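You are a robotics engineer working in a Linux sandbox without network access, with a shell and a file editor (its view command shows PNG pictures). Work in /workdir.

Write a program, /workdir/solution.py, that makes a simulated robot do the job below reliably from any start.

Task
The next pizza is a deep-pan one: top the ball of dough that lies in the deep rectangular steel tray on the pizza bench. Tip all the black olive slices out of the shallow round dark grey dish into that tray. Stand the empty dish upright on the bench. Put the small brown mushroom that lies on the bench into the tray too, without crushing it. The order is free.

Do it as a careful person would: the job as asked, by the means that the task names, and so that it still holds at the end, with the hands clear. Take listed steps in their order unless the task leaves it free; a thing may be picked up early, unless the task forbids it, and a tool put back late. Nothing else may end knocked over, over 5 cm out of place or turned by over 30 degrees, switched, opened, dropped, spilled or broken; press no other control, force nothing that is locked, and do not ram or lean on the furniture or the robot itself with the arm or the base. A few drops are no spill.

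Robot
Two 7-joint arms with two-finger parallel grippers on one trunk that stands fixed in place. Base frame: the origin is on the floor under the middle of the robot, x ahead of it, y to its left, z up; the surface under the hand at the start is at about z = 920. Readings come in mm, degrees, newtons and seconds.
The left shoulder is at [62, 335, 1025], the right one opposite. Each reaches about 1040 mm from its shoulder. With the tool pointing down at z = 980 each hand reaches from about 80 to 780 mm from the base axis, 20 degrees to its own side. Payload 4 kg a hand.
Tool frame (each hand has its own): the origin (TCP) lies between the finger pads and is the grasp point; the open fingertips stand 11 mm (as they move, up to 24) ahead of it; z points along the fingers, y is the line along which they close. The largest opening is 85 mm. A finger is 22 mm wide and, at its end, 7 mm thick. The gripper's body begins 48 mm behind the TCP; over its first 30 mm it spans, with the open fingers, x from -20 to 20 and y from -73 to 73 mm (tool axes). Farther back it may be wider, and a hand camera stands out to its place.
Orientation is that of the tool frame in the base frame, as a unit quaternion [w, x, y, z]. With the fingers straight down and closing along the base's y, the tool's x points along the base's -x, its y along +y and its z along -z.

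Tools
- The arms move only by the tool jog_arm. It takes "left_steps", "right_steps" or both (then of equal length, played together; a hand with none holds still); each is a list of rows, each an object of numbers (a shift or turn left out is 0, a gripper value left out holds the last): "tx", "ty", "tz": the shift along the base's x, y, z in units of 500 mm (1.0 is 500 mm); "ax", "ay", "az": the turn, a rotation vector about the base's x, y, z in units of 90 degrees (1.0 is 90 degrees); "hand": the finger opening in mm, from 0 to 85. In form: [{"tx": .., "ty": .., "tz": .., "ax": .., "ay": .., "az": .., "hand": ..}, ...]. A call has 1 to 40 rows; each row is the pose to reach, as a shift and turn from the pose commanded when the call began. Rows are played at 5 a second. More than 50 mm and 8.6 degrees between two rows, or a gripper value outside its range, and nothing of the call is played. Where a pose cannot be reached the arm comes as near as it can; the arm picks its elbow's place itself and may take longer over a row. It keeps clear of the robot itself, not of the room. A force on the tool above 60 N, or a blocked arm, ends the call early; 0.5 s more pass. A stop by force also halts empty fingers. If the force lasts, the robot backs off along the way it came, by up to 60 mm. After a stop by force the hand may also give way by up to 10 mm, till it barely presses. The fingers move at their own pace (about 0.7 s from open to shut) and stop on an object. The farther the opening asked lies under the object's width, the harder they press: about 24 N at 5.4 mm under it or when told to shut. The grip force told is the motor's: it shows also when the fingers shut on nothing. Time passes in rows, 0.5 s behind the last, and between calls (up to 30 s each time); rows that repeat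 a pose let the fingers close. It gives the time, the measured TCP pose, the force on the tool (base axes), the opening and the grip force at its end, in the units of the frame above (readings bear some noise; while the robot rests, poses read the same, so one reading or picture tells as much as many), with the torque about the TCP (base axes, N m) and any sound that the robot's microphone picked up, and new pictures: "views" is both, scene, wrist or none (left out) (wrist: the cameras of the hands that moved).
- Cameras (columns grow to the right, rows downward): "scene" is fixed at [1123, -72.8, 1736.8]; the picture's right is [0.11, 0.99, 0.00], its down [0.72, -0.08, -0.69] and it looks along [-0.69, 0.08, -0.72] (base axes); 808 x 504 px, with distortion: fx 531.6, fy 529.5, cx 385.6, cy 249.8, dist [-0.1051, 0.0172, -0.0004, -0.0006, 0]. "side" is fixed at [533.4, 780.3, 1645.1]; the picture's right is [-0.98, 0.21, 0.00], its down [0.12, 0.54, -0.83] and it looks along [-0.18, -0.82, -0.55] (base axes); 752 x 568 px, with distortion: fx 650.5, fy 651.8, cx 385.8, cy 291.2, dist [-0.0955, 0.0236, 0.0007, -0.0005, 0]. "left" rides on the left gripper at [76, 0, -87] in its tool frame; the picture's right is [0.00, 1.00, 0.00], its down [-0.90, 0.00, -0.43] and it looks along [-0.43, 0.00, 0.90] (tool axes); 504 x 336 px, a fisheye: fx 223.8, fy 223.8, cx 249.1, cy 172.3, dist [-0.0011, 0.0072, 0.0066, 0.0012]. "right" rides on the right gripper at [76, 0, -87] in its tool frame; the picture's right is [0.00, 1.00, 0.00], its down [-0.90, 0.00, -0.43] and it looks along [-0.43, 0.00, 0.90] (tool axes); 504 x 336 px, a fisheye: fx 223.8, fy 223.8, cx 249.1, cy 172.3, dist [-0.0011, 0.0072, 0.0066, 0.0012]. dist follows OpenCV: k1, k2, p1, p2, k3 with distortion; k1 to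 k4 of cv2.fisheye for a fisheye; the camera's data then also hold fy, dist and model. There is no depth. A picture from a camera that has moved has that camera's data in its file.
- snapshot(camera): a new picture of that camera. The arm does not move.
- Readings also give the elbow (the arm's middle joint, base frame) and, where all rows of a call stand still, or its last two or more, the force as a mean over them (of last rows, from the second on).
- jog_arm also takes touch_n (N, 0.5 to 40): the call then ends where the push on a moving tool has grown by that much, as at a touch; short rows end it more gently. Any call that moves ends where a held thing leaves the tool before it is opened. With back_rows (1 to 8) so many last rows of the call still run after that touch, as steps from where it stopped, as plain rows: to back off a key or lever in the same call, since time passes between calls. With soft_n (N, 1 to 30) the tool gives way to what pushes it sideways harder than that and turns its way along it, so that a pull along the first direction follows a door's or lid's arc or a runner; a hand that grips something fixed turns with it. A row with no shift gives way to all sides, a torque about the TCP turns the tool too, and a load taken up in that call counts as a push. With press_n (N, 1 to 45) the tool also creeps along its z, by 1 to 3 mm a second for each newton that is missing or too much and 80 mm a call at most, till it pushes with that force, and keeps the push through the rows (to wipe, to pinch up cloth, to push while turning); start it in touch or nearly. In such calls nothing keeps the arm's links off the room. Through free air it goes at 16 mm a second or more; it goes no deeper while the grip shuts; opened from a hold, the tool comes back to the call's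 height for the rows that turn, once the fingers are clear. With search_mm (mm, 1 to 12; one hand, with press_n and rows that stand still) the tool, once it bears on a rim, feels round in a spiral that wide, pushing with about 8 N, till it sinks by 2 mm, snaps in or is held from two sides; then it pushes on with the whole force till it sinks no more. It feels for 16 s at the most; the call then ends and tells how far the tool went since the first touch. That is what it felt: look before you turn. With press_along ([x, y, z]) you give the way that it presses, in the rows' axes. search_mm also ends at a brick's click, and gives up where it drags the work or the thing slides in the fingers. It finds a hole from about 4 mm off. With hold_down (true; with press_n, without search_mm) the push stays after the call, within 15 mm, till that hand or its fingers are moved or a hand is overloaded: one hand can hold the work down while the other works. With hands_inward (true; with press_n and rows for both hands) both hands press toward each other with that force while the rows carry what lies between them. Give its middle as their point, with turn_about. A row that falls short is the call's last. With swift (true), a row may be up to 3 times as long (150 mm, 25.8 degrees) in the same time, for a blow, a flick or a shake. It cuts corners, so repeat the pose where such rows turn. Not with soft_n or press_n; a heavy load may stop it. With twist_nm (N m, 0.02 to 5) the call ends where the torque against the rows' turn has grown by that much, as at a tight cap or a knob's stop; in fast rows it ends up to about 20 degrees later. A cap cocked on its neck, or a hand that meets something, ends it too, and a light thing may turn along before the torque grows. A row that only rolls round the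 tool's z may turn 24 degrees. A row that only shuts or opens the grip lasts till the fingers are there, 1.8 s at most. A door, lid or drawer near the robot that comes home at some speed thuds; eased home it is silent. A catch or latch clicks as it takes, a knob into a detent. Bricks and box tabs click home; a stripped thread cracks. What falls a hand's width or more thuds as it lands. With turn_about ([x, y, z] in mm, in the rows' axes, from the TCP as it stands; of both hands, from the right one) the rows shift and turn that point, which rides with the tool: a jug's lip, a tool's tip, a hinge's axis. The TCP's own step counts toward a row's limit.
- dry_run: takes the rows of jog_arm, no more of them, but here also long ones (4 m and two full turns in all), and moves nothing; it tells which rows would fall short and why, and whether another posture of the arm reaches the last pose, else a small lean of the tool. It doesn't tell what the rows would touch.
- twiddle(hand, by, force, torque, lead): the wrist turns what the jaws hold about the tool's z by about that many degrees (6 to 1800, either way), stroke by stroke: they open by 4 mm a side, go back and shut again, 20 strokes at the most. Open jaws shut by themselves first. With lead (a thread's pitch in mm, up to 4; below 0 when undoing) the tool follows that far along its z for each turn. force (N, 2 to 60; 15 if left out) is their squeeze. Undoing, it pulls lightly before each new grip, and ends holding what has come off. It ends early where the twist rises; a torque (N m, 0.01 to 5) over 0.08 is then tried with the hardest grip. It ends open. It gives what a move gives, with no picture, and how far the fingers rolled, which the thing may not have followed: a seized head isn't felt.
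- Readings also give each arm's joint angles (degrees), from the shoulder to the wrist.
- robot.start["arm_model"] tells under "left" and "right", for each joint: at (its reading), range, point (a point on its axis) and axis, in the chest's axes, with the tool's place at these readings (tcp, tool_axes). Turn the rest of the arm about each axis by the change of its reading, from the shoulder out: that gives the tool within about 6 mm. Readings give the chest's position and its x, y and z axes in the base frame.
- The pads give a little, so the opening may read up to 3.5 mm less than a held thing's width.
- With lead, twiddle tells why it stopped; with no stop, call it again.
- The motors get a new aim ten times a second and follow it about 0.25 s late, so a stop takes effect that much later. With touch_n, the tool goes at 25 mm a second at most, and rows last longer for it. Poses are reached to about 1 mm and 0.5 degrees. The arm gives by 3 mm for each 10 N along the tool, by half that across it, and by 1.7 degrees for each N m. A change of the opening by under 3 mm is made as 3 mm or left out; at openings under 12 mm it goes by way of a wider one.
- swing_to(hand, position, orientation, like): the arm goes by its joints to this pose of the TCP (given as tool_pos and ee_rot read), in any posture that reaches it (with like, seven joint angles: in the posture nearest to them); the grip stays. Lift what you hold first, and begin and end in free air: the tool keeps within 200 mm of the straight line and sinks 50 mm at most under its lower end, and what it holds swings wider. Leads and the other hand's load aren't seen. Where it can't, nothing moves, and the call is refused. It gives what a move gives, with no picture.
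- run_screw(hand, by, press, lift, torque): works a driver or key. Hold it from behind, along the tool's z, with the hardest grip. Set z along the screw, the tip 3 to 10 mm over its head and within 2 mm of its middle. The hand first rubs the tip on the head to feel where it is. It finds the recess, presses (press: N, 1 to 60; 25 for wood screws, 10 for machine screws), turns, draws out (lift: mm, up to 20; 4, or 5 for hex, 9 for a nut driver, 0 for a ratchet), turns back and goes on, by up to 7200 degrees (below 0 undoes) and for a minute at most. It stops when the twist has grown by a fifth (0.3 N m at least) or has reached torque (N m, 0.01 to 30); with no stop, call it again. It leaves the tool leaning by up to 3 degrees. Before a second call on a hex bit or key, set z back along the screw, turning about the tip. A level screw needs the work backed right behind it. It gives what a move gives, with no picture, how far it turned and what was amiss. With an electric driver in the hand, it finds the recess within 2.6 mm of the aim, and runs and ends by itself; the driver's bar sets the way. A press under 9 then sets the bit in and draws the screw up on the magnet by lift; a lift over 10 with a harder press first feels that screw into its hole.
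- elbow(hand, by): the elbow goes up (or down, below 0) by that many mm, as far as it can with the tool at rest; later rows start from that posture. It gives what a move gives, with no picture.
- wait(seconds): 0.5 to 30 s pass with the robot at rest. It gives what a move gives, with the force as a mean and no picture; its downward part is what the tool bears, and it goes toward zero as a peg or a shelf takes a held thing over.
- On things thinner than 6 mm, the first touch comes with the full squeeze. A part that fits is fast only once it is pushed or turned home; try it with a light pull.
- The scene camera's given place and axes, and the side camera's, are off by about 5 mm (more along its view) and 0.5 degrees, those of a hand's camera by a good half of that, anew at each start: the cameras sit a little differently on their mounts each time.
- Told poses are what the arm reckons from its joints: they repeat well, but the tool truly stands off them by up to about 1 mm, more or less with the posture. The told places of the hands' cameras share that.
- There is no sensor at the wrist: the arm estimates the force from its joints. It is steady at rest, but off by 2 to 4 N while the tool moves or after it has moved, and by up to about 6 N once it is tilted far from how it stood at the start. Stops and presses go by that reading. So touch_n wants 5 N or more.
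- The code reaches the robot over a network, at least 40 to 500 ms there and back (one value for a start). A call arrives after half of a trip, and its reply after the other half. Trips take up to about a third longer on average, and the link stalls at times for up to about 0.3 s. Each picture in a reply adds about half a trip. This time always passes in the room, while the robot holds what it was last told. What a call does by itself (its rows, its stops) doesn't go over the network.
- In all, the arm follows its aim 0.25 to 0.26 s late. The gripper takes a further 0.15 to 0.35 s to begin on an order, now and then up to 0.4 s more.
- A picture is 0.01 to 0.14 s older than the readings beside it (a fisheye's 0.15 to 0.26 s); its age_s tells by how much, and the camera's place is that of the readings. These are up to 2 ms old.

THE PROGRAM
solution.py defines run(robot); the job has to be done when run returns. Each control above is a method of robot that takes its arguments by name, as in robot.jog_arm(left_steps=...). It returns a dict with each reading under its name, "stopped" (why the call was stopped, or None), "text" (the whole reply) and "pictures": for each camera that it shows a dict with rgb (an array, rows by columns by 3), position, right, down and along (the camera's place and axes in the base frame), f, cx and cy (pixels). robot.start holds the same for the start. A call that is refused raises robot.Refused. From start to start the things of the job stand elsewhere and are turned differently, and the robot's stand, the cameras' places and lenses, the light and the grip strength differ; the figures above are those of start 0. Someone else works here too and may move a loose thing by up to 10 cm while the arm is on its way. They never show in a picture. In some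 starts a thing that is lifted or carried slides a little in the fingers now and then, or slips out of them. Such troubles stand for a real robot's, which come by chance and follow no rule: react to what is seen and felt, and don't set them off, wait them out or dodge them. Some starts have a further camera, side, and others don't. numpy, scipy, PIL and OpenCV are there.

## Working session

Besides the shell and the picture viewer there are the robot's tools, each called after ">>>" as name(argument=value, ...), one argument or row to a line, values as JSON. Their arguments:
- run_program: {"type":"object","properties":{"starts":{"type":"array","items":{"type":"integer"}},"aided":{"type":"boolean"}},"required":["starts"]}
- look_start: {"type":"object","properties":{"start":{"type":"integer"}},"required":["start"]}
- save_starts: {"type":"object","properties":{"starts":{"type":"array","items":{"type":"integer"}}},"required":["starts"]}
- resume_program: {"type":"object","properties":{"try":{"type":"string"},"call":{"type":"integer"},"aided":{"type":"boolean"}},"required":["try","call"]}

Start 0 reads:
time_s: 0.0
left_tool_pos: [332.0, 176.2, 1270.1]
left_ee_rot: [-0.001, -0.001, 1.0, 0.001]
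left_ft_force: [0.0, 0.0, 0.0]
left_moment: [0.0, 0.0, 0.0]
left_width: 85.2
left_finger_force: 0.0
left_joint angles: [25.1, 4.2, -4.8, 60.4, 0.4, 115.6, 150.2]
left_elbow: [89.0, 322.0, 1444.1]
right_tool_pos: [335.3, -170.5, 1270.8]
right_ee_rot: [0.0, 0.0, 1.0, 0.0]
right_ft_force: [0.0, 0.0, 0.0]
right_moment: [0.0, 0.0, 0.0]
right_width: 85.2
right_finger_force: 0.1
right_joint angles: [23.4, 5.1, -7.6, 59.3, 0.7, 115.7, 149.3]
right_elbow: [95.1, -320.9, 1443.9]
chest position: [0.0, -0.1, 1024.6]
chest axes: [[1.0, 0.0, 0.0], [0.0, 1.0, 0.0], [0.0, 0.0, 1.0]]
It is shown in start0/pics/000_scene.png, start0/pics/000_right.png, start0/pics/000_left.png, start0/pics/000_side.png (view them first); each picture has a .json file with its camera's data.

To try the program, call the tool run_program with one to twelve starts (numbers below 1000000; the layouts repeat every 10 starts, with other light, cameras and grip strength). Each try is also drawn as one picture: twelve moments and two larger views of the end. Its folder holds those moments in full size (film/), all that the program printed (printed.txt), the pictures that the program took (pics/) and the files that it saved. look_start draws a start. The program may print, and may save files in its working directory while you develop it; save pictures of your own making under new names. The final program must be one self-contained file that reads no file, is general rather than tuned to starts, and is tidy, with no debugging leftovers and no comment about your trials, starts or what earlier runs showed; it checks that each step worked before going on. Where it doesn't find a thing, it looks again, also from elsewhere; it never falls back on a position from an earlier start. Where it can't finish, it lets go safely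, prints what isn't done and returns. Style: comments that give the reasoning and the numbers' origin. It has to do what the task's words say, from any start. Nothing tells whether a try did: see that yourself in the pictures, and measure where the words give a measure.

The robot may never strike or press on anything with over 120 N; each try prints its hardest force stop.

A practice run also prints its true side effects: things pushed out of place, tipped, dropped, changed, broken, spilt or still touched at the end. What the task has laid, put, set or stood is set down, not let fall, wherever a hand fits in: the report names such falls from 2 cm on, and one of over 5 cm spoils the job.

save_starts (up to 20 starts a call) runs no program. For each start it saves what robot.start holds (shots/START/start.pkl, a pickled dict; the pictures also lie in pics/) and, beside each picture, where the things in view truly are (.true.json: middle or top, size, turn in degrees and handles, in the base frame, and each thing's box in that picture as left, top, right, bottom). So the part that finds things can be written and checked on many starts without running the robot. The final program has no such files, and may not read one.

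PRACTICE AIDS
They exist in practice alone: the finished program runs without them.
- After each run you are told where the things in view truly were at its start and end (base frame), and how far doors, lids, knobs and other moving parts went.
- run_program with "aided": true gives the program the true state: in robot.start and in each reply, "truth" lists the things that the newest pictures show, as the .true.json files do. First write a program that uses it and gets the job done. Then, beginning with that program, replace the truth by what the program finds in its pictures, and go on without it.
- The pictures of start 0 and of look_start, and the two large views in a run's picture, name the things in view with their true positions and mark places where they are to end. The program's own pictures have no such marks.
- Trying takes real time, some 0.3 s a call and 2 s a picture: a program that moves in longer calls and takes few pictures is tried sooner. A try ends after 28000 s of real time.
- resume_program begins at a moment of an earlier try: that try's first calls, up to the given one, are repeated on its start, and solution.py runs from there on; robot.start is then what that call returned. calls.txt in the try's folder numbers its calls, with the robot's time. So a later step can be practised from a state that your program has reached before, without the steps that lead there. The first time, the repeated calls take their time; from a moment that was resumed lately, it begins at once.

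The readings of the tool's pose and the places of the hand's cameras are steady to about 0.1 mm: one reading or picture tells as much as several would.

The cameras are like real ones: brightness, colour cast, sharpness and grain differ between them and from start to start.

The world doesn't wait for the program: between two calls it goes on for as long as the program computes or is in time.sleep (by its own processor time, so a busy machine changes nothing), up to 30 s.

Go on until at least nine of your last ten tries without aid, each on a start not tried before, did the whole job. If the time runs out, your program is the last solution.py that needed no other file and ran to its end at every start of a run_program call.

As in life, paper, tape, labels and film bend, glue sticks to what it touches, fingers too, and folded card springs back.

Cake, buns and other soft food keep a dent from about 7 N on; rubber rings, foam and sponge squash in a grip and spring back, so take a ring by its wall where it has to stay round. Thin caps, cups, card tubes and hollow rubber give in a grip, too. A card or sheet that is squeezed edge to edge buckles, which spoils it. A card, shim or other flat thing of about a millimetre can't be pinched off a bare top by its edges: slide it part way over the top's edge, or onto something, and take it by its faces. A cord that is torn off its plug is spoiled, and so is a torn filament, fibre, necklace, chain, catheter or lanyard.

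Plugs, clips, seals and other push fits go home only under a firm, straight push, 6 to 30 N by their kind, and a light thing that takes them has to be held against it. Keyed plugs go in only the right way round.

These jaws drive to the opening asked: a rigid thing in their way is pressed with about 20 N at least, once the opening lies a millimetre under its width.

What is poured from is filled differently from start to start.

```bash
cd /workdir; ls -laR . | head -50; cat start0/pics/*.json; nproc; free -g; python3 -c "import cv2, numpy, scipy; print(cv2.__version__, numpy.__version__, scipy.__version__)"
```

```text
.:
total 16
drwxr-xr-x  4 agent agent 4096 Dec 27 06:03 .
drwxr-xr-x 22 root  root  4096 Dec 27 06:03 ..
drwxr-xr-x  2 agent agent 4096 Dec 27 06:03 pics
drwxr-xr-x  3 agent agent 4096 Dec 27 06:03 start0

./pics:
total 8
drwxr-xr-x 2 agent agent 4096 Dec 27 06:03 .
drwxr-xr-x 4 agent agent 4096 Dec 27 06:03 ..

./start0:
total 12
drwxr-xr-x 3 agent agent 4096 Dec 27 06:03 .
drwxr-xr-x 4 agent agent 4096 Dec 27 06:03 ..
drwxr-xr-x 2 agent agent 4096 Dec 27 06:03 pics

./start0/pics:
total 1676
drwxr-xr-x 2 agent agent   4096 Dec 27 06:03 .
drwxr-xr-x 3 agent agent   4096 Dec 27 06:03 ..
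-rw-r--r-- 1 agent agent    270 Jan  1  1970 000_left.json
-rw-r--r-- 1 agent agent 241714 Jan  1  1970 000_left.png
-rw-r--r-- 1 agent agent    270 Jan  1  1970 000_right.json
-rw-r--r-- 1 agent agent 231603 Jan  1  1970 000_right.png
-rw-r--r-- 1 agent agent    275 Jan  1  1970 000_scene.json
-rw-r--r-- 1 agent agent 574305 Jan  1  1970 000_scene.png
-rw-r--r-- 1 agent agent    275 Jan  1  1970 000_side.json
-rw-r--r-- 1 agent agent 634198 Jan  1  1970 000_side.png
{"position": [255.5, 176.7, 1358.1], "right": [-0.0004, 1.0, 0.0016], "down": [0.9039, -0.0003, 0.4277], "along": [0.4277, 0.0016, -0.9039], "f": 223.8, "cx": 249.1, "cy": 172.3, "fy": 223.8, "dist": [-0.0011, 0.0072, 0.0066, 0.0012], "model": "fisheye", "age_s": 0.228}{"position": [258.8, -170.4, 1357.8], "right": [0.0015, 1.0, 0.0007], "down": [0.9032, -0.0017, 0.4292], "along": [0.4292, 0.0001, -0.9032], "f": 223.8, "cx": 249.1, "cy": 172.3, "fy": 223.8, "dist": [-0.0011, 0.0072, 0.0066, 0.0012], "model": "fisheye", "age_s": 0.178}{"position": [1123.0, -72.8, 1736.8], "right": [0.111, 0.9938, 0.0], "down": [0.7166, -0.0801, -0.6929], "along": [-0.6886, 0.0769, -0.7211], "f": 531.6, "cx": 385.6, "cy": 249.8, "fy": 529.5, "dist": [-0.1051, 0.0172, -0.0004, -0.0006, 0], "model": "radial", "age_s": 0.025}{"position": [533.4, 780.3, 1645.1], "right": [-0.9768, 0.2139, 0.0], "down": [0.1178, 0.5381, -0.8346], "along": [-0.1786, -0.8153, -0.5508], "f": 650.5, "cx": 385.8, "cy": 291.2, "fy": 651.8, "dist": [-0.0955, 0.0236, 0.0007, -0.0005, 0], "model": "radial", "age_s": 0.028}2
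               total        used        free      shared  buff/cache   available
Mem:               3           0           3           0           0           3
Swap:              0           0           0
4.12.0 2.3.5 1.16.1
```

View /workdir/start0/pics/000_scene.png

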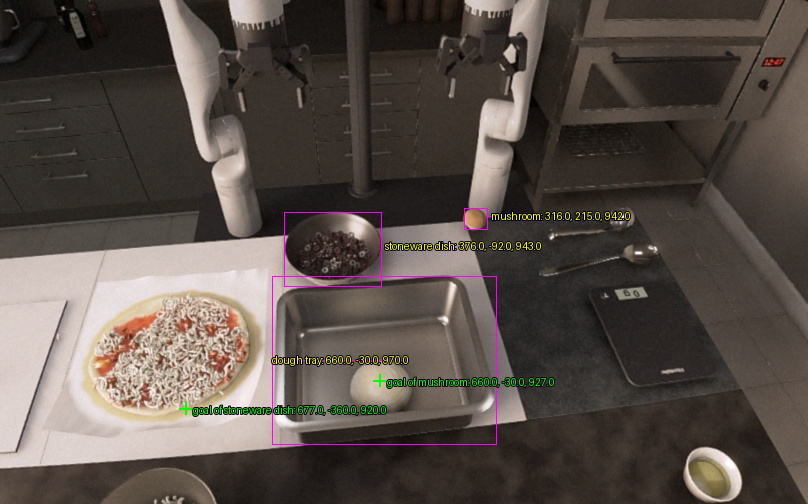

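View /workdir/start0/pics/000_right.png

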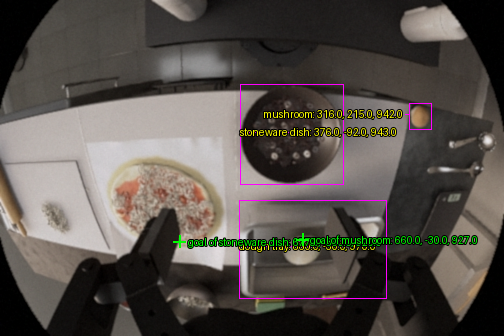

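View /workdir/start0/pics/000_left.png

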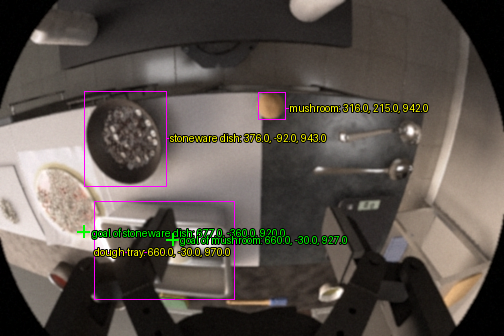

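View /workdir/start0/pics/000_side.png

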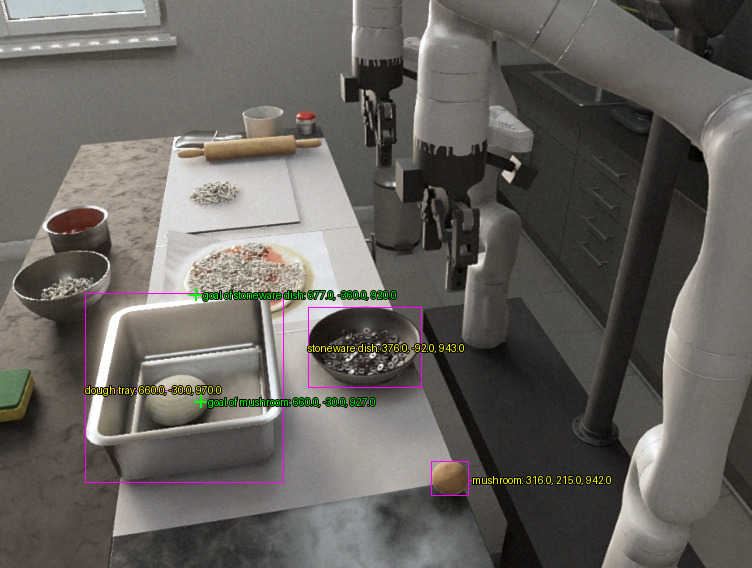

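>>> save_starts(
  starts=[0,1,2,3,4,5,6,7,8,9,10,11,12,13,14,15,16,17,18,19],
)

```text
shots/0: start.pkl, pics/000_scene.true.json, pics/000_right.true.json, pics/000_left.true.json, pics/000_side.true.json
shots/1: start.pkl, pics/000_scene.true.json, pics/000_right.true.json, pics/000_left.true.json, pics/000_side.true.json
shots/2: start.pkl, pics/000_scene.true.json, pics/000_right.true.json, pics/000_left.true.json, pics/000_side.true.json
shots/3: start.pkl, pics/000_scene.true.json, pics/000_right.true.json, pics/000_left.true.json, pics/000_side.true.json
shots/4: start.pkl, pics/000_scene.true.json, pics/000_right.true.json, pics/000_left.true.json, pics/000_side.true.json
shots/5: start.pkl, pics/000_scene.true.json, pics/000_right.true.json, pics/000_left.true.json, pics/000_side.true.json
shots/6: start.pkl, pics/000_scene.true.json, pics/000_right.true.json, pics/000_left.true.json, pics/000_side.true.json
shots/7: start.pkl, pics/000_scene.true.json, pics/000_right.true.json, pics/000_left.true.json, pics/000_side.true.json
shots/8: start.pkl, pics/000_scene.true.json, pics/000_right.true.json, pics/000_left.true.json, pics/000_side.true.json
shots/9: start.pkl, pics/000_scene.true.json, pics/000_right.true.json, pics/000_left.true.json, pics/000_side.true.json
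shots/10: start.pkl, pics/000_scene.true.json, pics/000_right.true.json, pics/000_left.true.json, pics/000_side.true.json
shots/11: start.pkl, pics/000_scene.true.json, pics/000_right.true.json, pics/000_left.true.json, pics/000_side.true.json
shots/12: start.pkl, pics/000_scene.true.json, pics/000_right.true.json, pics/000_left.true.json, pics/000_side.true.json
shots/13: start.pkl, pics/000_scene.true.json, pics/000_right.true.json, pics/000_left.true.json, pics/000_side.true.json
shots/14: start.pkl, pics/000_scene.true.json, pics/000_right.true.json, pics/000_left.true.json, pics/000_side.true.json
shots/15: start.pkl, pics/000_scene.true.json, pics/000_right.true.json, pics/000_left.true.json, pics/000_side.true.json
shots/16: start.pkl, pics/000_scene.true.json, pics/000_right.true.json, pics/000_left.true.json, pics/000_side.true.json
shots/17: start.pkl, pics/000_scene.true.json, pics/000_right.true.json, pics/000_left.true.json, pics/000_side.true.json
shots/18: start.pkl, pics/000_scene.true.json, pics/000_right.true.json, pics/000_left.true.json, pics/000_side.true.json
shots/19: start.pkl, pics/000_scene.true.json, pics/000_right.true.json, pics/000_left.true.json, pics/000_side.true.json
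```

```bash
cd /workdir; ls shots/0 shots/0/pics; cat shots/0/pics/000_scene.true.json; echo; python3 -c "
import pickle
s=pickle.load(open('shots/0/start.pkl','rb'))
for k,v in s.items():
    if k=='pictures':
        for c,p in v.items(): print(c,{a:(b if a!='rgb' else b.shape) for a,b in p.items()})
    else: print(k,':',v)
"
python3 -c "
import json,pickle
for i in range(20):
    s=pickle.load(open(f'/workdir/shots/{i}/start.pkl','rb'))
    print(i, s['left_tool_pos'], s['right_tool_pos'], s['chest position'], s['pictures']['scene']['position'],s['pictures']['scene']['rgb'].shape, list(s['pictures']))
    t=json.load(open(f'/workdir/shots/{i}/pics/000_scene.true.json'))
    print('   ',t)
"
```

```text
shots/0:
pics
start.pkl

shots/0/pics:
000_left.json
000_left.png
000_left.true.json
000_right.json
000_right.png
000_right.true.json
000_scene.json
000_scene.png
000_scene.true.json
000_side.json
000_side.png
000_side.true.json
{"time_s": 0.0, "things": [{"name": "stoneware dish", "centre": [376.0, -92.0, 943.0], "size": [193.0, 190.0, 46.0], "yaw": 98.0, "tilt": 0, "foot_top_z": [920.0, 966.0], "box": [284, 212, 381, 286]}, {"name": "dough tray", "centre": [660.0, -30.0, 970.0], "size": [325.0, 265.0, 100.0], "yaw": 90.0, "tilt": 0, "foot_top_z": [920.0, 1020.0], "box": [272, 276, 496, 444]}, {"name": "pizza bench", "top": [677.0, -360.0, 920.0], "size": [1880.0, 726.0], "yaw": 90.0}, {"name": "mushroom", "centre": [316.0, 215.0, 942.0], "size": [50.0, 50.0, 44.0], "yaw": -165.0, "tilt": 0, "foot_top_z": [920.0, 964.0], "box": [464, 208, 487, 229]}]}
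stopped : None
text : time_s: 0.0
left_tool_pos: [332.0, 176.2, 1270.1]
left_ee_rot: [-0.001, -0.001, 1.0, 0.001]
left_ft_force: [0.0, 0.0, 0.0]
left_moment: [0.0, 0.0, 0.0]
left_width: 85.2
left_finger_force: 0.0
left_joint angles: [25.1, 4.2, -4.8, 60.4, 0.4, 115.6, 150.2]
left_elbow: [89.0, 322.0, 1444.1]
right_tool_pos: [335.3, -170.5, 1270.8]
right_ee_rot: [0.0, 0.0, 1.0, 0.0]
right_ft_force: [0.0, 0.0, 0.0]
right_moment: [0.0, 0.0, 0.0]
right_width: 85.2
right_finger_force: 0.1
right_joint angles: [23.4, 5.1, -7.6, 59.3, 0.7, 115.7, 149.3]
right_elbow: [95.1, -320.9, 1443.9]
chest position: [0.0, -0.1, 1024.6]
chest axes: [[1.0, 0.0, 0.0], [0.0, 1.0, 0.0], [0.0, 0.0, 1.0]]
time_s : 0.0
left_tool_pos : [332.0, 176.2, 1270.1]
left_ee_rot : [-0.001, -0.001, 1.0, 0.001]
left_ft_force : [0.0, 0.0, 0.0]
left_moment : [0.0, 0.0, 0.0]
left_width : 85.2
left_finger_force : 0.0
left_joint angles : [25.1, 4.2, -4.8, 60.4, 0.4, 115.6, 150.2]
left_elbow : [89.0, 322.0, 1444.1]
right_tool_pos : [335.3, -170.5, 1270.8]
right_ee_rot : [0.0, 0.0, 1.0, 0.0]
right_ft_force : [0.0, 0.0, 0.0]
right_moment : [0.0, 0.0, 0.0]
right_width : 85.2
right_finger_force : 0.1
right_joint angles : [23.4, 5.1, -7.6, 59.3, 0.7, 115.7, 149.3]
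right_elbow : [95.1, -320.9, 1443.9]
chest position : [0.0, -0.1, 1024.6]
chest axes : [[1.0, 0.0, 0.0], [0.0, 1.0, 0.0], [0.0, 0.0, 1.0]]
scene {'position': array([1123. ,  -72.8, 1736.8]), 'right': array([0.111 , 0.9938, 0.    ]), 'down': array([ 0.7166, -0.0801, -0.6929]), 'along': array([-0.6886,  0.0769, -0.7211]), 'f': 531.6, 'cx': 385.6, 'cy': 249.8, 'fy': 529.5, 'dist': array([-0.1051,  0.0172, -0.0004, -0.0006,  0.    ]), 'model': 'radial', 'age_s': 0.025, 'rgb': (504, 808, 3)}
right {'position': array([ 258.8, -170.4, 1357.8]), 'right': array([1.5e-03, 1.0e+00, 7.0e-04]), 'down': array([ 0.9032, -0.0017,  0.4292]), 'along': array([ 4.292e-01,  1.000e-04, -9.032e-01]), 'f': 223.8, 'cx': 249.1, 'cy': 172.3, 'fy': 223.8, 'dist': array([-0.0011,  0.0072,  0.0066,  0.0012]), 'model': 'fisheye', 'age_s': 0.178, 'rgb': (336, 504, 3)}
left {'position': array([ 255.5,  176.7, 1358.1]), 'right': array([-4.0e-04,  1.0e+00,  1.6e-03]), 'down': array([ 9.039e-01, -3.000e-04,  4.277e-01]), 'along': array([ 0.4277,  0.0016, -0.9039]), 'f': 223.8, 'cx': 249.1, 'cy': 172.3, 'fy': 223.8, 'dist': array([-0.0011,  0.0072,  0.0066,  0.0012]), 'model': 'fisheye', 'age_s': 0.228, 'rgb': (336, 504, 3)}
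side {'position': array([ 533.4,  780.3, 1645.1]), 'right': array([-0.9768,  0.2139,  0.    ]), 'down': array([ 0.1178,  0.5381, -0.8346]), 'along': array([-0.1786, -0.8153, -0.5508]), 'f': 650.5, 'cx': 385.8, 'cy': 291.2, 'fy': 651.8, 'dist': array([-0.0955,  0.0236,  0.0007, -0.0005,  0.    ]), 'model': 'radial', 'age_s': 0.028, 'rgb': (568, 752, 3)}
arm_model : {'left': {'at': [25.06, 4.15, -4.8, 60.37, 0.37, 115.64, 150.22], 'range': [[-175.0, 175.0], [-126.0, 126.0], [-175.0, 175.0], [2.0, 145.0], [-175.0, 175.0], [-117.0, 117.0], [-175.0, 175.0]], 'point': [[60.0, 330.0, -128.4], [62.3, 334.9, 0.0], [78.8, 334.2, 209.8], [89.4, 322.2, 419.7], [249.7, 223.5, 509.4], [332.7, 176.0, 555.0], [332.2, 176.1, 387.6]], 'axis': [[0.0, 0.0, -1.0], [0.4236, 0.9059, 0.0], [0.0656, -0.0307, 0.9974], [0.4977, 0.8673, -0.0061], [0.7842, -0.447, 0.4303], [0.4953, 0.8687, -0.0002], [-0.0024, 0.0012, -1.0]], 'slides': [False, False, False, False, False, False, False], 'tcp': [331.8, 176.2, 245.5], 'tool_axes': [[-1.0, -0.0016, 0.0024], [-0.0015, 1.0, 0.0012], [-0.0024, 0.0012, -1.0]]}, 'right': {'at': [23.36, 5.05, -7.63, 59.29, 0.7, 115.71, 149.32], 'range': [[-175.0, 175.0], [-126.0, 126.0], [-175.0, 175.0], [2.0, 145.0], [-175.0, 175.0], [-117.0, 117.0], [-175.0, 175.0]], 'point': [[60.0, -330.0, -128.4], [62.1, -334.9, 0.0], [81.7, -333.4, 209.6], [95.4, -320.6, 419.2], [253.7, -219.4, 509.7], [335.7, -170.6, 555.6], [335.6, -170.4, 388.1]], 'axis': [[0.0, 0.0, 1.0], [-0.3966, 0.918, 0.0], [-0.0808, -0.0349, -0.9961], [-0.5145, 0.8574, 0.0117], [-0.7753, -0.4593, -0.4336], [-0.5099, 0.8602, 0.0006], [0.0004, -0.0004, 1.0]], 'slides': [False, False, False, False, False, False, False], 'tcp': [335.5, -170.4, 246.1], 'tool_axes': [[-1.0, 0.0003, 0.0004], [0.0003, 1.0, 0.0004], [-0.0004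, 0.0004, -1.0]]}}
0 [332.0, 176.2, 1270.1] [335.3, -170.5, 1270.8] [0.0, -0.1, 1024.6] [1123.   -72.8 1736.8] (504, 808, 3) ['scene', 'right', 'left', 'side']
    {'time_s': 0.0, 'things': [{'name': 'stoneware dish', 'centre': [376.0, -92.0, 943.0], 'size': [193.0, 190.0, 46.0], 'yaw': 98.0, 'tilt': 0, 'foot_top_z': [920.0, 966.0], 'box': [284, 212, 381, 286]}, {'name': 'dough tray', 'centre': [660.0, -30.0, 970.0], 'size': [325.0, 265.0, 100.0], 'yaw': 90.0, 'tilt': 0, 'foot_top_z': [920.0, 1020.0], 'box': [272, 276, 496, 444]}, {'name': 'pizza bench', 'top': [677.0, -360.0, 920.0], 'size': [1880.0, 726.0], 'yaw': 90.0}, {'name': 'mushroom', 'centre': [316.0, 215.0, 942.0], 'size': [50.0, 50.0, 44.0], 'yaw': -165.0, 'tilt': 0, 'foot_top_z': [920.0, 964.0], 'box': [464, 208, 487, 229]}]}
1 [353.6, 129.0, 1271.1] [350.4, -136.7, 1271.1] [-0.1, 0.1, 1024.9] [ 799.  -368.5 1847.8] (504, 808, 3) ['scene', 'right', 'left', 'side']
    {'time_s': 0.0, 'things': [{'name': 'stoneware dish', 'centre': [350.0, -113.0, 943.0], 'size': [193.0, 190.0, 46.0], 'yaw': 90.0, 'tilt': 0, 'foot_top_z': [920.0, 966.0], 'box': [293, 228, 387, 311]}, {'name': 'dough tray', 'centre': [610.0, -30.0, 970.0], 'size': [325.0, 265.0, 100.0], 'yaw': 90.0, 'tilt': 0, 'foot_top_z': [920.0, 1020.0], 'box': [353, 236, 567, 432]}, {'name': 'pizza bench', 'top': [627.0, -360.0, 920.0], 'size': [1880.0, 726.0], 'yaw': 90.0}, {'name': 'mushroom', 'centre': [337.0, 120.0, 942.0], 'size': [50.0, 50.0, 44.0], 'yaw': 158.0, 'tilt': 0, 'foot_top_z': [920.0, 964.0], 'box': [410, 200, 432, 222]}]}
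2 [348.2, 143.1, 1270.8] [373.8, -335.1, 1128.7] [0.1, 0.1, 1024.9] [ 662.3  621.2 1691.2] (504, 808, 3) ['scene', 'right', 'left', 'side']
    {'time_s': 0.0, 'things': [{'name': 'stoneware dish', 'centre': [450.0, -63.0, 943.0], 'size': [193.0, 190.0, 46.0], 'yaw': 90.0, 'tilt': 0, 'foot_top_z': [920.0, 966.0], 'box': [372, 218, 474, 298]}, {'name': 'dough tray', 'centre': [710.0, 20.0, 970.0], 'size': [325.0, 265.0, 100.0], 'yaw': 90.0, 'tilt': 0, 'foot_top_z': [920.0, 1020.0], 'box': [197, 214, 376, 398]}, {'name': 'pizza bench', 'top': [727.0, -310.0, 920.0], 'size': [1880.0, 726.0], 'yaw': 90.0}, {'name': 'mushroom', 'centre': [639.0, 264.0, 942.0], 'size': [50.0, 50.0, 44.0], 'yaw': -174.0, 'tilt': 0, 'foot_top_z': [920.0, 964.0], 'box': [331, 419, 365, 452]}, {'name': 'baking paper', 'centre': [615.0, -353.0, 924.0], 'corners': [[438.0, -178.0, 920.0], [438.0, -526.0, 921.0], [782.0, -515.0, 971.0], [783.0, -197.0, 970.0]], 'top_z': 971.0, 'own_corners': [[782.0, -515.0, 971.0], [783.0, -197.0, 970.0], [438.0, -178.0, 920.0], [438.0, -526.0, 921.0]], 'lies_open': 1.0, 'box': [242, 135, 412, 236]}, {'name': 'pizza', 'centre': [618.0, -348.0, 923.0], 'corners': [[509.0, -421.0, 924.0], [689.0, -465.0, 925.0], [708.0, -243.0, 924.0], [543.0, -229.0, 923.0]], 'top_z': 929.0, 'box': [262, 150, 375, 223]}, {'name': 'pepper strip', 'centre': [641.0, -465.0, 929.0], 'corners': [[635.0, -455.0, 932.0], [636.0, -475.0, 932.0], [644.0, -475.0, 927.0], [643.0, -454.0, 928.0]], 'top_z': 934.0, 'box': [302, 151, 309, 159]}, {'name': 'top bench unit drawer', 'centre': [578.0, -290.0, 744.0], 'handles': [[332.0, -290.0, 761.0]], 'moves': 'slides', 'axis': [-1.0, 0.0, 0.0], 'now': 0.0, 'shut_open': [0.0, 475.0]}]}
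3 [341.4, 157.9, 1271.1] [352.5, -131.5, 1271.0] [0.1, -0.1, 1024.8] [ 622.1  538.3 1807.5] (504, 808, 3) ['scene', 'right', 'left', 'side']
    {'time_s': 0.0, 'things': [{'name': 'stoneware dish', 'centre': [400.0, -63.0, 943.0], 'size': [193.0, 190.0, 46.0], 'yaw': 90.0, 'tilt': 0, 'foot_top_z': [920.0, 966.0], 'box': [367, 220, 486, 317]}, {'name': 'dough tray', 'centre': [660.0, 20.0, 970.0], 'size': [325.0, 265.0, 100.0], 'yaw': 90.0, 'tilt': 0, 'foot_top_z': [920.0, 1020.0], 'box': [171, 225, 383, 457]}, {'name': 'pizza bench', 'top': [677.0, -310.0, 920.0], 'size': [1880.0, 726.0], 'yaw': 90.0}, {'name': 'mushroom', 'centre': [479.0, 99.0, 942.0], 'size': [50.0, 50.0, 44.0], 'yaw': -42.0, 'tilt': 0, 'foot_top_z': [920.0, 964.0], 'box': [389, 350, 423, 383]}]}
4 [332.6, 175.3, 1271.2] [349.0, -139.9, 1271.0] [0.1, -0.1, 1024.7] [ 549.1 -547.8 1773.4] (504, 808, 3) ['scene', 'right', 'left', 'side']
    {'time_s': 0.0, 'things': [{'name': 'stoneware dish', 'centre': [395.0, -13.0, 943.0], 'size': [193.0, 190.0, 46.0], 'yaw': -2.0, 'tilt': 0, 'foot_top_z': [920.0, 966.0], 'box': [280, 281, 409, 390]}, {'name': 'dough tray', 'centre': [660.0, 20.0, 970.0], 'size': [325.0, 265.0, 100.0], 'yaw': 90.0, 'tilt': 0, 'foot_top_z': [920.0, 1020.0], 'box': [425, 228, 630, 449]}, {'name': 'pizza bench', 'top': [677.0, -310.0, 920.0], 'size': [1880.0, 726.0], 'yaw': 90.0}, {'name': 'mushroom', 'centre': [587.0, 264.0, 942.0], 'size': [50.0, 50.0, 44.0], 'yaw': 2.0, 'tilt': 0, 'foot_top_z': [920.0, 964.0], 'box': [471, 213, 500, 232]}]}
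5 [344.7, 150.7, 1271.6] [373.3, -335.4, 1128.8] [0.0, 0.2, 1024.7] [ 694.1  405.6 1828.3] (504, 808, 3) ['scene', 'right', 'left', 'side']
    {'time_s': 0.0, 'things': [{'name': 'stoneware dish', 'centre': [400.0, -63.0, 943.0], 'size': [193.0, 190.0, 46.0], 'yaw': 90.0, 'tilt': 0, 'foot_top_z': [920.0, 966.0], 'box': [344, 194, 465, 298]}, {'name': 'dough tray', 'centre': [660.0, 20.0, 970.0], 'size': [325.0, 265.0, 100.0], 'yaw': 90.0, 'tilt': 0, 'foot_top_z': [920.0, 1020.0], 'box': [149, 229, 407, 493]}, {'name': 'pizza bench', 'top': [677.0, -310.0, 920.0], 'size': [1880.0, 726.0], 'yaw': 90.0}, {'name': 'mushroom', 'centre': [481.0, 229.0, 942.0], 'size': [50.0, 50.0, 44.0], 'yaw': 111.0, 'tilt': 0, 'foot_top_z': [920.0, 964.0], 'box': [444, 409, 480, 445]}, {'name': 'baking paper', 'centre': [565.0, -353.0, 924.0], 'corners': [[388.0, -178.0, 920.0], [388.0, -526.0, 921.0], [732.0, -515.0, 971.0], [733.0, -197.0, 970.0]], 'top_z': 971.0, 'own_corners': [[732.0, -515.0, 971.0], [733.0, -197.0, 970.0], [388.0, -178.0, 920.0], [388.0, -526.0, 921.0]], 'lies_open': 1.0, 'box': [118, 85, 372, 271]}, {'name': 'pizza', 'centre': [568.0, -348.0, 923.0], 'corners': [[459.0, -421.0, 924.0], [639.0, -465.0, 925.0], [658.0, -243.0, 924.0], [493.0, -229.0, 923.0]], 'top_z': 929.0, 'box': [169, 122, 314, 247]}, {'name': 'pepper strip', 'centre': [591.0, -465.0, 929.0], 'corners': [[585.0, -455.0, 932.0], [586.0, -475.0, 932.0], [594.0, -475.0, 927.0], [593.0, -454.0, 928.0]], 'top_z': 934.0, 'box': [200, 135, 211, 146]}, {'name': 'top bench unit drawer', 'centre': [528.0, -290.0, 744.0], 'handles': [[282.0, -290.0, 761.0]], 'moves': 'slides', 'axis': [-1.0, 0.0, 0.0], 'now': 0.0, 'shut_open': [0.0, 475.0]}]}
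6 [328.4, 183.2, 1271.1] [345.5, -148.2, 1270.9] [-0.1, -0.2, 1024.8] [ 568.2 1015.1 1791.3] (504, 808, 3) ['scene', 'right', 'left', 'side']
    {'time_s': 0.0, 'things': [{'name': 'stoneware dish', 'centre': [350.0, -63.0, 943.0], 'size': [193.0, 190.0, 46.0], 'yaw': 90.0, 'tilt': 0, 'foot_top_z': [920.0, 966.0], 'box': [376, 284, 467, 348]}, {'name': 'dough tray', 'centre': [610.0, 20.0, 970.0], 'size': [325.0, 265.0, 100.0], 'yaw': 90.0, 'tilt': 0, 'foot_top_z': [920.0, 1020.0], 'box': [223, 274, 373, 417]}, {'name': 'pizza bench', 'top': [627.0, -310.0, 920.0], 'size': [1880.0, 726.0], 'yaw': 90.0}, {'name': 'mushroom', 'centre': [420.0, 89.0, 942.0], 'size': [50.0, 50.0, 44.0], 'yaw': -61.0, 'tilt': 0, 'foot_top_z': [920.0, 964.0], 'box': [387, 355, 413, 379]}, {'name': 'pizza', 'centre': [518.0, -348.0, 923.0], 'corners': [[409.0, -421.0, 924.0], [589.0, -465.0, 925.0], [608.0, -243.0, 924.0], [443.0, -229.0, 923.0]], 'top_z': 929.0, 'box': [282, 232, 383, 289]}, {'name': 'baking paper', 'centre': [515.0, -353.0, 924.0], 'corners': [[338.0, -178.0, 920.0], [338.0, -526.0, 921.0], [682.0, -515.0, 971.0], [683.0, -197.0, 970.0]], 'top_z': 971.0, 'own_corners': [[682.0, -515.0, 971.0], [683.0, -197.0, 970.0], [338.0, -178.0, 920.0], [338.0, -526.0, 921.0]], 'lies_open': 1.0, 'box': [264, 217, 414, 299]}]}
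7 [309.1, 214.2, 1271.7] [352.1, -132.2, 1270.9] [0.1, -0.1, 1024.8] [ 782.8  650.2 1695.8] (504, 808, 3) ['scene', 'right', 'left', 'side']
    {'time_s': 0.0, 'things': [{'name': 'stoneware dish', 'centre': [354.0, 25.0, 943.0], 'size': [193.0, 190.0, 46.0], 'yaw': -173.0, 'tilt': 0, 'foot_top_z': [920.0, 966.0], 'box': [348, 297, 468, 390]}, {'name': 'dough tray', 'centre': [610.0, 20.0, 970.0], 'size': [325.0, 265.0, 100.0], 'yaw': 90.0, 'tilt': 0, 'foot_top_z': [920.0, 1020.0], 'box': [135, 288, 387, 524]}, {'name': 'pizza bench', 'top': [627.0, -310.0, 920.0], 'size': [1880.0, 726.0], 'yaw': 90.0}, {'name': 'mushroom', 'centre': [278.0, 220.0, 942.0], 'size': [50.0, 50.0, 44.0], 'yaw': 56.0, 'tilt': 0, 'foot_top_z': [920.0, 964.0], 'box': [506, 386, 541, 418]}, {'name': 'pizza', 'centre': [518.0, -348.0, 923.0], 'corners': [[409.0, -421.0, 924.0], [589.0, -465.0, 925.0], [608.0, -243.0, 924.0], [443.0, -229.0, 923.0]], 'top_z': 929.0, 'box': [161, 232, 296, 319]}, {'name': 'baking paper', 'centre': [515.0, -353.0, 924.0], 'corners': [[338.0, -178.0, 920.0], [338.0, -526.0, 921.0], [682.0, -515.0, 971.0], [683.0, -197.0, 970.0]], 'top_z': 971.0, 'own_corners': [[682.0, -515.0, 971.0], [683.0, -197.0, 970.0], [338.0, -178.0, 920.0], [338.0, -526.0, 921.0]], 'lies_open': 1.0, 'box': [117, 206, 353, 332]}]}
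8 [358.6, 116.0, 1270.8] [331.8, -176.0, 1271.6] [0.2, 0.1, 1024.7] [ 566.  -649.5 1712.1] (504, 808, 3) ['scene', 'right', 'left', 'side']
    {'time_s': 0.0, 'things': [{'name': 'stoneware dish', 'centre': [400.0, -113.0, 943.0], 'size': [193.0, 190.0, 46.0], 'yaw': 90.0, 'tilt': 0, 'foot_top_z': [920.0, 966.0], 'box': [267, 315, 405, 429]}, {'name': 'dough tray', 'centre': [660.0, -30.0, 970.0], 'size': [325.0, 265.0, 100.0], 'yaw': 90.0, 'tilt': 0, 'foot_top_z': [920.0, 1020.0], 'box': [423, 239, 635, 460]}, {'name': 'pizza bench', 'top': [677.0, -360.0, 920.0], 'size': [1880.0, 726.0], 'yaw': 90.0}, {'name': 'mushroom', 'centre': [434.0, 214.0, 942.0], 'size': [50.0, 50.0, 44.0], 'yaw': -161.0, 'tilt': 0, 'foot_top_z': [920.0, 964.0], 'box': [385, 218, 413, 244]}]}
9 [334.4, 172.3, 1271.1] [373.7, -336.0, 1129.3] [-0.0, 0.1, 1024.8] [ 938.2  321.1 1831.7] (504, 808, 3) ['scene', 'right', 'left', 'side']
    {'time_s': 0.0, 'things': [{'name': 'stoneware dish', 'centre': [450.0, -13.0, 943.0], 'size': [193.0, 190.0, 46.0], 'yaw': 90.0, 'tilt': 0, 'foot_top_z': [920.0, 966.0], 'box': [345, 206, 450, 294]}, {'name': 'dough tray', 'centre': [710.0, 70.0, 970.0], 'size': [325.0, 265.0, 100.0], 'yaw': 90.0, 'tilt': 0, 'foot_top_z': [920.0, 1020.0], 'box': [212, 262, 469, 496]}, {'name': 'pizza bench', 'top': [727.0, -260.0, 920.0], 'size': [1880.0, 726.0], 'yaw': 90.0}, {'name': 'mushroom', 'centre': [667.0, 273.0, 942.0], 'size': [50.0, 50.0, 44.0], 'yaw': -83.0, 'tilt': 0, 'foot_top_z': [920.0, 964.0], 'box': [447, 421, 479, 455]}, {'name': 'baking paper', 'centre': [615.0, -303.0, 924.0], 'corners': [[438.0, -128.0, 920.0], [438.0, -476.0, 921.0], [782.0, -465.0, 971.0], [783.0, -147.0, 970.0]], 'top_z': 971.0, 'own_corners': [[782.0, -465.0, 971.0], [783.0, -147.0, 970.0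], [438.0, -128.0, 920.0], [438.0, -476.0, 921.0]], 'lies_open': 1.0, 'box': [101, 150, 353, 338]}, {'name': 'pizza', 'centre': [618.0, -298.0, 923.0], 'corners': [[509.0, -371.0, 924.0], [689.0, -415.0, 925.0], [708.0, -193.0, 924.0], [543.0, -179.0, 923.0]], 'top_z': 929.0, 'box': [160, 191, 300, 304]}, {'name': 'pepper strip', 'centre': [641.0, -415.0, 929.0], 'corners': [[635.0, -405.0, 932.0], [636.0, -425.0, 932.0], [644.0, -425.0, 927.0], [643.0, -404.0, 928.0]], 'top_z': 934.0, 'box': [173, 215, 185, 224]}, {'name': 'top bench unit drawer', 'centre': [578.0, -240.0, 744.0], 'handles': [[332.0, -240.0, 761.0]], 'moves': 'slides', 'axis': [-1.0, 0.0, 0.0], 'now': 0.0, 'shut_open': [0.0, 475.0]}]}
10 [343.2, 154.2, 1270.7] [335.3, -170.9, 1271.0] [0.0, -0.1, 1024.8] [1007.9  130.5 1853. ] (504, 808, 3) ['scene', 'right', 'left', 'side']
    {'time_s': 0.0, 'things': [{'name': 'stoneware dish', 'centre': [376.0, -92.0, 943.0], 'size': [193.0, 190.0, 46.0], 'yaw': 98.0, 'tilt': 0, 'foot_top_z': [920.0, 966.0], 'box': [313, 213, 416, 299]}, {'name': 'dough tray', 'centre': [660.0, -30.0, 970.0], 'size': [325.0, 265.0, 100.0], 'yaw': 90.0, 'tilt': 0, 'foot_top_z': [920.0, 1020.0], 'box': [219, 294, 467, 496]}, {'name': 'pizza bench', 'top': [677.0, -360.0, 920.0], 'size': [1880.0, 726.0], 'yaw': 90.0}, {'name': 'mushroom', 'centre': [316.0, 215.0, 942.0], 'size': [50.0, 50.0, 44.0], 'yaw': -165.0, 'tilt': 0, 'foot_top_z': [920.0, 964.0], 'box': [517, 256, 544, 281]}]}
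11 [360.8, 107.2, 1270.8] [335.5, -170.6, 1271.3] [-0.1, 0.0, 1024.7] [1142.9 -183.6 1576.3] (504, 808, 3) ['scene', 'right', 'left', 'side']
    {'time_s': 0.0, 'things': [{'name': 'stoneware dish', 'centre': [350.0, -113.0, 943.0], 'size': [193.0, 190.0, 46.0], 'yaw': 90.0, 'tilt': 0, 'foot_top_z': [920.0, 966.0], 'box': [281, 242, 386, 304]}, {'name': 'dough tray', 'centre': [610.0, -30.0, 970.0], 'size': [325.0, 265.0, 100.0], 'yaw': 90.0, 'tilt': 0, 'foot_top_z': [920.0, 1020.0], 'box': [293, 277, 549, 463]}, {'name': 'pizza bench', 'top': [627.0, -360.0, 920.0], 'size': [1880.0, 726.0], 'yaw': 90.0}, {'name': 'mushroom', 'centre': [337.0, 120.0, 942.0], 'size': [50.0, 50.0, 44.0], 'yaw': 158.0, 'tilt': 0, 'foot_top_z': [920.0, 964.0], 'box': [439, 251, 464, 274]}]}
12 [341.6, 157.7, 1271.2] [363.0, -96.2, 1270.2] [0.1, 0.1, 1024.8] [1152.3 -341.8 1595.3] (504, 808, 3) ['scene', 'right', 'left', 'side']
    {'time_s': 0.0, 'things': [{'name': 'stoneware dish', 'centre': [450.0, -63.0, 943.0], 'size': [193.0, 190.0, 46.0], 'yaw': 90.0, 'tilt': 0, 'foot_top_z': [920.0, 966.0], 'box': [260, 243, 365, 320]}, {'name': 'dough tray', 'centre': [710.0, 20.0, 970.0], 'size': [325.0, 265.0, 100.0], 'yaw': 90.0, 'tilt': 0, 'foot_top_z': [920.0, 1020.0], 'box': [307, 247, 565, 450]}, {'name': 'pizza bench', 'top': [727.0, -310.0, 920.0], 'size': [1880.0, 726.0], 'yaw': 90.0}, {'name': 'mushroom', 'centre': [639.0, 264.0, 942.0], 'size': [50.0, 50.0, 44.0], 'yaw': -174.0, 'tilt': 0, 'foot_top_z': [920.0, 964.0], 'box': [502, 265, 528, 288]}]}
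13 [354.2, 129.6, 1270.8] [352.3, -133.0, 1270.5] [-0.2, 0.0, 1024.8] [ 843.8 -436.  1775.8] (504, 808, 3) ['scene', 'right', 'left', 'side']
    {'time_s': 0.0, 'things': [{'name': 'stoneware dish', 'centre': [400.0, -63.0, 943.0], 'size': [193.0, 190.0, 46.0], 'yaw': 90.0, 'tilt': 0, 'foot_top_z': [920.0, 966.0], 'box': [292, 228, 401, 319]}, {'name': 'dough tray', 'centre': [660.0, 20.0, 970.0], 'size': [325.0, 265.0, 100.0], 'yaw': 90.0, 'tilt': 0, 'foot_top_z': [920.0, 1020.0], 'box': [375, 218, 614, 438]}, {'name': 'pizza bench', 'top': [677.0, -310.0, 920.0], 'size': [1880.0, 726.0], 'yaw': 90.0}, {'name': 'mushroom', 'centre': [479.0, 99.0, 942.0], 'size': [50.0, 50.0, 44.0], 'yaw': -42.0, 'tilt': 0, 'foot_top_z': [920.0, 964.0], 'box': [425, 236, 452, 261]}]}
14 [321.2, 195.2, 1271.5] [373.8, -335.6, 1129.2] [0.0, 0.0, 1024.8] [1028.4  -62.5 1796.3] (504, 808, 3) ['scene', 'right', 'left', 'side']
    {'time_s': 0.0, 'things': [{'name': 'stoneware dish', 'centre': [395.0, -13.0, 943.0], 'size': [193.0, 190.0, 46.0], 'yaw': -2.0, 'tilt': 0, 'foot_top_z': [920.0, 966.0], 'box': [323, 200, 422, 279]}, {'name': 'dough tray', 'centre': [660.0, 20.0, 970.0], 'size': [325.0, 265.0, 100.0], 'yaw': 90.0, 'tilt': 0, 'foot_top_z': [920.0, 1020.0], 'box': [306, 270, 524, 439]}, {'name': 'pizza bench', 'top': [677.0, -310.0, 920.0], 'size': [1880.0, 726.0], 'yaw': 90.0}, {'name': 'mushroom', 'centre': [587.0, 264.0, 942.0], 'size': [50.0, 50.0, 44.0], 'yaw': 2.0, 'tilt': 0, 'foot_top_z': [920.0, 964.0], 'box': [519, 300, 548, 326]}, {'name': 'baking paper', 'centre': [565.0, -353.0, 924.0], 'corners': [[388.0, -178.0, 920.0], [388.0, -526.0, 921.0], [732.0, -515.0, 971.0], [733.0, -197.0, 970.0]], 'top_z': 971.0, 'own_corners': [[732.0, -515.0, 971.0], [733.0, -197.0, 970.0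], [388.0, -178.0, 920.0], [388.0, -526.0, 921.0]], 'lies_open': 1.0, 'box': [76, 254, 294, 438]}, {'name': 'pizza', 'centre': [568.0, -348.0, 923.0], 'corners': [[459.0, -421.0, 924.0], [639.0, -465.0, 925.0], [658.0, -243.0, 924.0], [493.0, -229.0, 923.0]], 'top_z': 929.0, 'box': [118, 283, 279, 412]}, {'name': 'pepper strip', 'centre': [591.0, -465.0, 929.0], 'corners': [[585.0, -455.0, 932.0], [586.0, -475.0, 932.0], [594.0, -475.0, 927.0], [593.0, -454.0, 928.0]], 'top_z': 934.0, 'box': [122, 352, 141, 362]}, {'name': 'top bench unit drawer', 'centre': [528.0, -290.0, 744.0], 'handles': [[282.0, -290.0, 761.0]], 'moves': 'slides', 'axis': [-1.0, 0.0, 0.0], 'now': 0.0, 'shut_open': [0.0, 475.0]}]}
15 [336.2, 169.0, 1270.9] [346.4, -146.7, 1270.9] [-0.1, -0.0, 1024.8] [ 559.5  698.2 1724.3] (504, 808, 3) ['scene', 'right', 'left', 'side']
    {'time_s': 0.0, 'things': [{'name': 'stoneware dish', 'centre': [400.0, -63.0, 943.0], 'size': [193.0, 190.0, 46.0], 'yaw': 90.0, 'tilt': 0, 'foot_top_z': [920.0, 966.0], 'box': [358, 226, 468, 310]}, {'name': 'dough tray', 'centre': [660.0, 20.0, 970.0], 'size': [325.0, 265.0, 100.0], 'yaw': 90.0, 'tilt': 0, 'foot_top_z': [920.0, 1020.0], 'box': [164, 218, 352, 409]}, {'name': 'pizza bench', 'top': [677.0, -310.0, 920.0], 'size': [1880.0, 726.0], 'yaw': 90.0}, {'name': 'mushroom', 'centre': [481.0, 229.0, 942.0], 'size': [50.0, 50.0, 44.0], 'yaw': 111.0, 'tilt': 0, 'foot_top_z': [920.0, 964.0], 'box': [376, 401, 410, 435]}]}
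16 [338.4, 163.0, 1270.5] [351.8, -133.0, 1271.5] [0.1, 0.1, 1024.9] [ 975.6   28.6 1801.5] (504, 808, 3) ['scene', 'right', 'left', 'side']
    {'time_s': 0.0, 'things': [{'name': 'stoneware dish', 'centre': [350.0, -63.0, 943.0], 'size': [193.0, 190.0, 46.0], 'yaw': 90.0, 'tilt': 0, 'foot_top_z': [920.0, 966.0], 'box': [307, 208, 409, 287]}, {'name': 'dough tray', 'centre': [610.0, 20.0, 970.0], 'size': [325.0, 265.0, 100.0], 'yaw': 90.0, 'tilt': 0, 'foot_top_z': [920.0, 1020.0], 'box': [280, 285, 505, 454]}, {'name': 'pizza bench', 'top': [627.0, -310.0, 920.0], 'size': [1880.0, 726.0], 'yaw': 90.0}, {'name': 'mushroom', 'centre': [420.0, 89.0, 942.0], 'size': [50.0, 50.0, 44.0], 'yaw': -61.0, 'tilt': 0, 'foot_top_z': [920.0, 964.0], 'box': [423, 274, 450, 292]}, {'name': 'pizza', 'centre': [518.0, -348.0, 923.0], 'corners': [[409.0, -421.0, 924.0], [589.0, -465.0, 925.0], [608.0, -243.0, 924.0], [443.0, -229.0, 923.0]], 'top_z': 929.0, 'box': [117, 269, 274, 393]}, {'name': 'baking paper', 'centre': [515.0, -353.0, 924.0], 'corners': [[338.0, -178.0, 920.0], [338.0, -526.0, 921.0], [682.0, -515.0, 971.0], [683.0, -197.0, 970.0]], 'top_z': 971.0, 'own_corners': [[682.0, -515.0, 971.0], [683.0, -197.0, 970.0], [338.0, -178.0, 920.0], [338.0, -526.0, 921.0]], 'lies_open': 1.0, 'box': [64, 244, 303, 413]}]}
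17 [340.2, 160.5, 1270.9] [373.7, -335.9, 1129.1] [0.0, -0.0, 1024.8] [ 828.2 -657.  1597.1] (504, 808, 3) ['scene', 'right', 'left', 'side']
    {'time_s': 0.0, 'things': [{'name': 'stoneware dish', 'centre': [354.0, 25.0, 943.0], 'size': [193.0, 190.0, 46.0], 'yaw': -173.0, 'tilt': 0, 'foot_top_z': [920.0, 966.0], 'box': [318, 267, 430, 346]}, {'name': 'dough tray', 'centre': [610.0, 20.0, 970.0], 'size': [325.0, 265.0, 100.0], 'yaw': 90.0, 'tilt': 0, 'foot_top_z': [920.0, 1020.0], 'box': [390, 256, 627, 463]}, {'name': 'pizza bench', 'top': [627.0, -310.0, 920.0], 'size': [1880.0, 726.0], 'yaw': 90.0}, {'name': 'mushroom', 'centre': [278.0, 220.0, 942.0], 'size': [50.0, 50.0, 44.0], 'yaw': 56.0, 'tilt': 0, 'foot_top_z': [920.0, 964.0], 'box': [385, 234, 410, 258]}, {'name': 'baking paper', 'centre': [515.0, -353.0, 924.0], 'corners': [[338.0, -178.0, 920.0], [338.0, -526.0, 921.0], [682.0, -515.0, 971.0], [683.0, -197.0, 970.0]], 'top_z': 971.0, 'own_corners': [[682.0, -515.0, 971.0], [683.0, -197.0, 970.0], [338.0, -178.0, 920.0], [338.0, -526.0, 921.0]], 'lies_open': 1.0, 'box': [133, 381, 496, 530]}, {'name': 'pizza', 'centre': [518.0, -348.0, 923.0], 'corners': [[409.0, -421.0, 924.0], [589.0, -465.0, 925.0], [608.0, -243.0, 924.0], [443.0, -229.0, 923.0]], 'top_z': 929.0, 'box': [205, 430, 424, 530]}, {'name': 'pepper strip', 'centre': [541.0, -465.0, 929.0], 'corners': [[535.0, -455.0, 932.0], [536.0, -475.0, 932.0], [544.0, -475.0, 927.0], [543.0, -454.0, 928.0]], 'top_z': 934.0}, {'name': 'top bench unit drawer', 'centre': [478.0, -290.0, 744.0], 'handles': [[232.0, -290.0, 761.0]], 'moves': 'slides', 'axis': [-1.0, 0.0, 0.0], 'now': 0.0, 'shut_open': [0.0, 475.0]}]}
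18 [343.3, 156.3, 1271.1] [357.3, -118.8, 1271.1] [0.2, -0.1, 1024.8] [1188.4  227.7 1605.2] (504, 808, 3) ['scene', 'right', 'left', 'side']
    {'time_s': 0.0, 'things': [{'name': 'stoneware dish', 'centre': [400.0, -113.0, 943.0], 'size': [193.0, 190.0, 46.0], 'yaw': 90.0, 'tilt': 0, 'foot_top_z': [920.0, 966.0], 'box': [306, 267, 424, 335]}, {'name': 'dough tray', 'centre': [660.0, -30.0, 970.0], 'size': [325.0, 265.0, 100.0], 'yaw': 90.0, 'tilt': 0, 'foot_top_z': [920.0, 1020.0], 'box': [185, 309, 493, 528]}, {'name': 'pizza bench', 'top': [677.0, -360.0, 920.0], 'size': [1880.0, 726.0], 'yaw': 90.0}, {'name': 'mushroom', 'centre': [434.0, 214.0, 942.0], 'size': [50.0, 50.0, 44.0], 'yaw': -161.0, 'tilt': 0, 'foot_top_z': [920.0, 964.0], 'box': [543, 354, 578, 386]}]}
19 [330.6, 179.9, 1271.2] [362.2, -101.0, 1270.3] [-0.1, -0.0, 1024.8] [1177.7   92.1 1717.1] (504, 808, 3) ['scene', 'right', 'left', 'side']
    {'time_s': 0.0, 'things': [{'name': 'stoneware dish', 'centre': [450.0, -13.0, 943.0], 'size': [193.0, 190.0, 46.0], 'yaw': 90.0, 'tilt': 0, 'foot_top_z': [920.0, 966.0], 'box': [271, 218, 375, 287]}, {'name': 'dough tray', 'centre': [710.0, 70.0, 970.0], 'size': [325.0, 265.0, 100.0], 'yaw': 90.0, 'tilt': 0, 'foot_top_z': [920.0, 1020.0], 'box': [244, 284, 484, 452]}, {'name': 'pizza bench', 'top': [727.0, -260.0, 920.0], 'size': [1880.0, 726.0], 'yaw': 90.0}, {'name': 'mushroom', 'centre': [667.0, 273.0, 942.0], 'size': [50.0, 50.0, 44.0], 'yaw': -83.0, 'tilt': 0, 'foot_top_z': [920.0, 964.0], 'box': [475, 340, 507, 368]}]}
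```

```bash
cd /workdir; mkdir -p dev v; cat > dev/mont.py <<'E'
import cv2, numpy as np, sys
def mont(imgs, cols, scale=1.0):
    h=max(i.shape[0] for i in imgs); w=max(i.shape[1] for i in imgs)
    rows=(len(imgs)+cols-1)//cols
    M=np.zeros((rows*h,cols*w,3),np.uint8)
    for k,i in enumerate(imgs):
        M[(k//cols)*h:(k//cols)*h+i.shape[0],(k%cols)*w:(k%cols)*w+i.shape[1]]=i
    if scale!=1: M=cv2.resize(M,None,fx=scale,fy=scale,interpolation=cv2.INTER_AREA if scale<1 else cv2.INTER_CUBIC)
    return M
if __name__=='__main__':
    out,cols,scale=sys.argv[1],int(sys.argv[2]),float(sys.argv[3])
    imgs=[]
    for f in sys.argv[4:]:
        i=cv2.imread(f); cv2.putText(i,f[-32:],(4,14),0,0.45,(0,255,255),1); imgs.append(i)
    cv2.imwrite(out,mont(imgs,cols,scale))
E
python3 dev/mont.py v/a.png 3 0.8 shots/{1,2,3,4,5,6,7,8,9}/pics/000_scene.png
python3 dev/mont.py v/b.png 4 1 shots/{1,2,3,4,7,9}/pics/000_{right,left}.png
```

```text
(no output)
```

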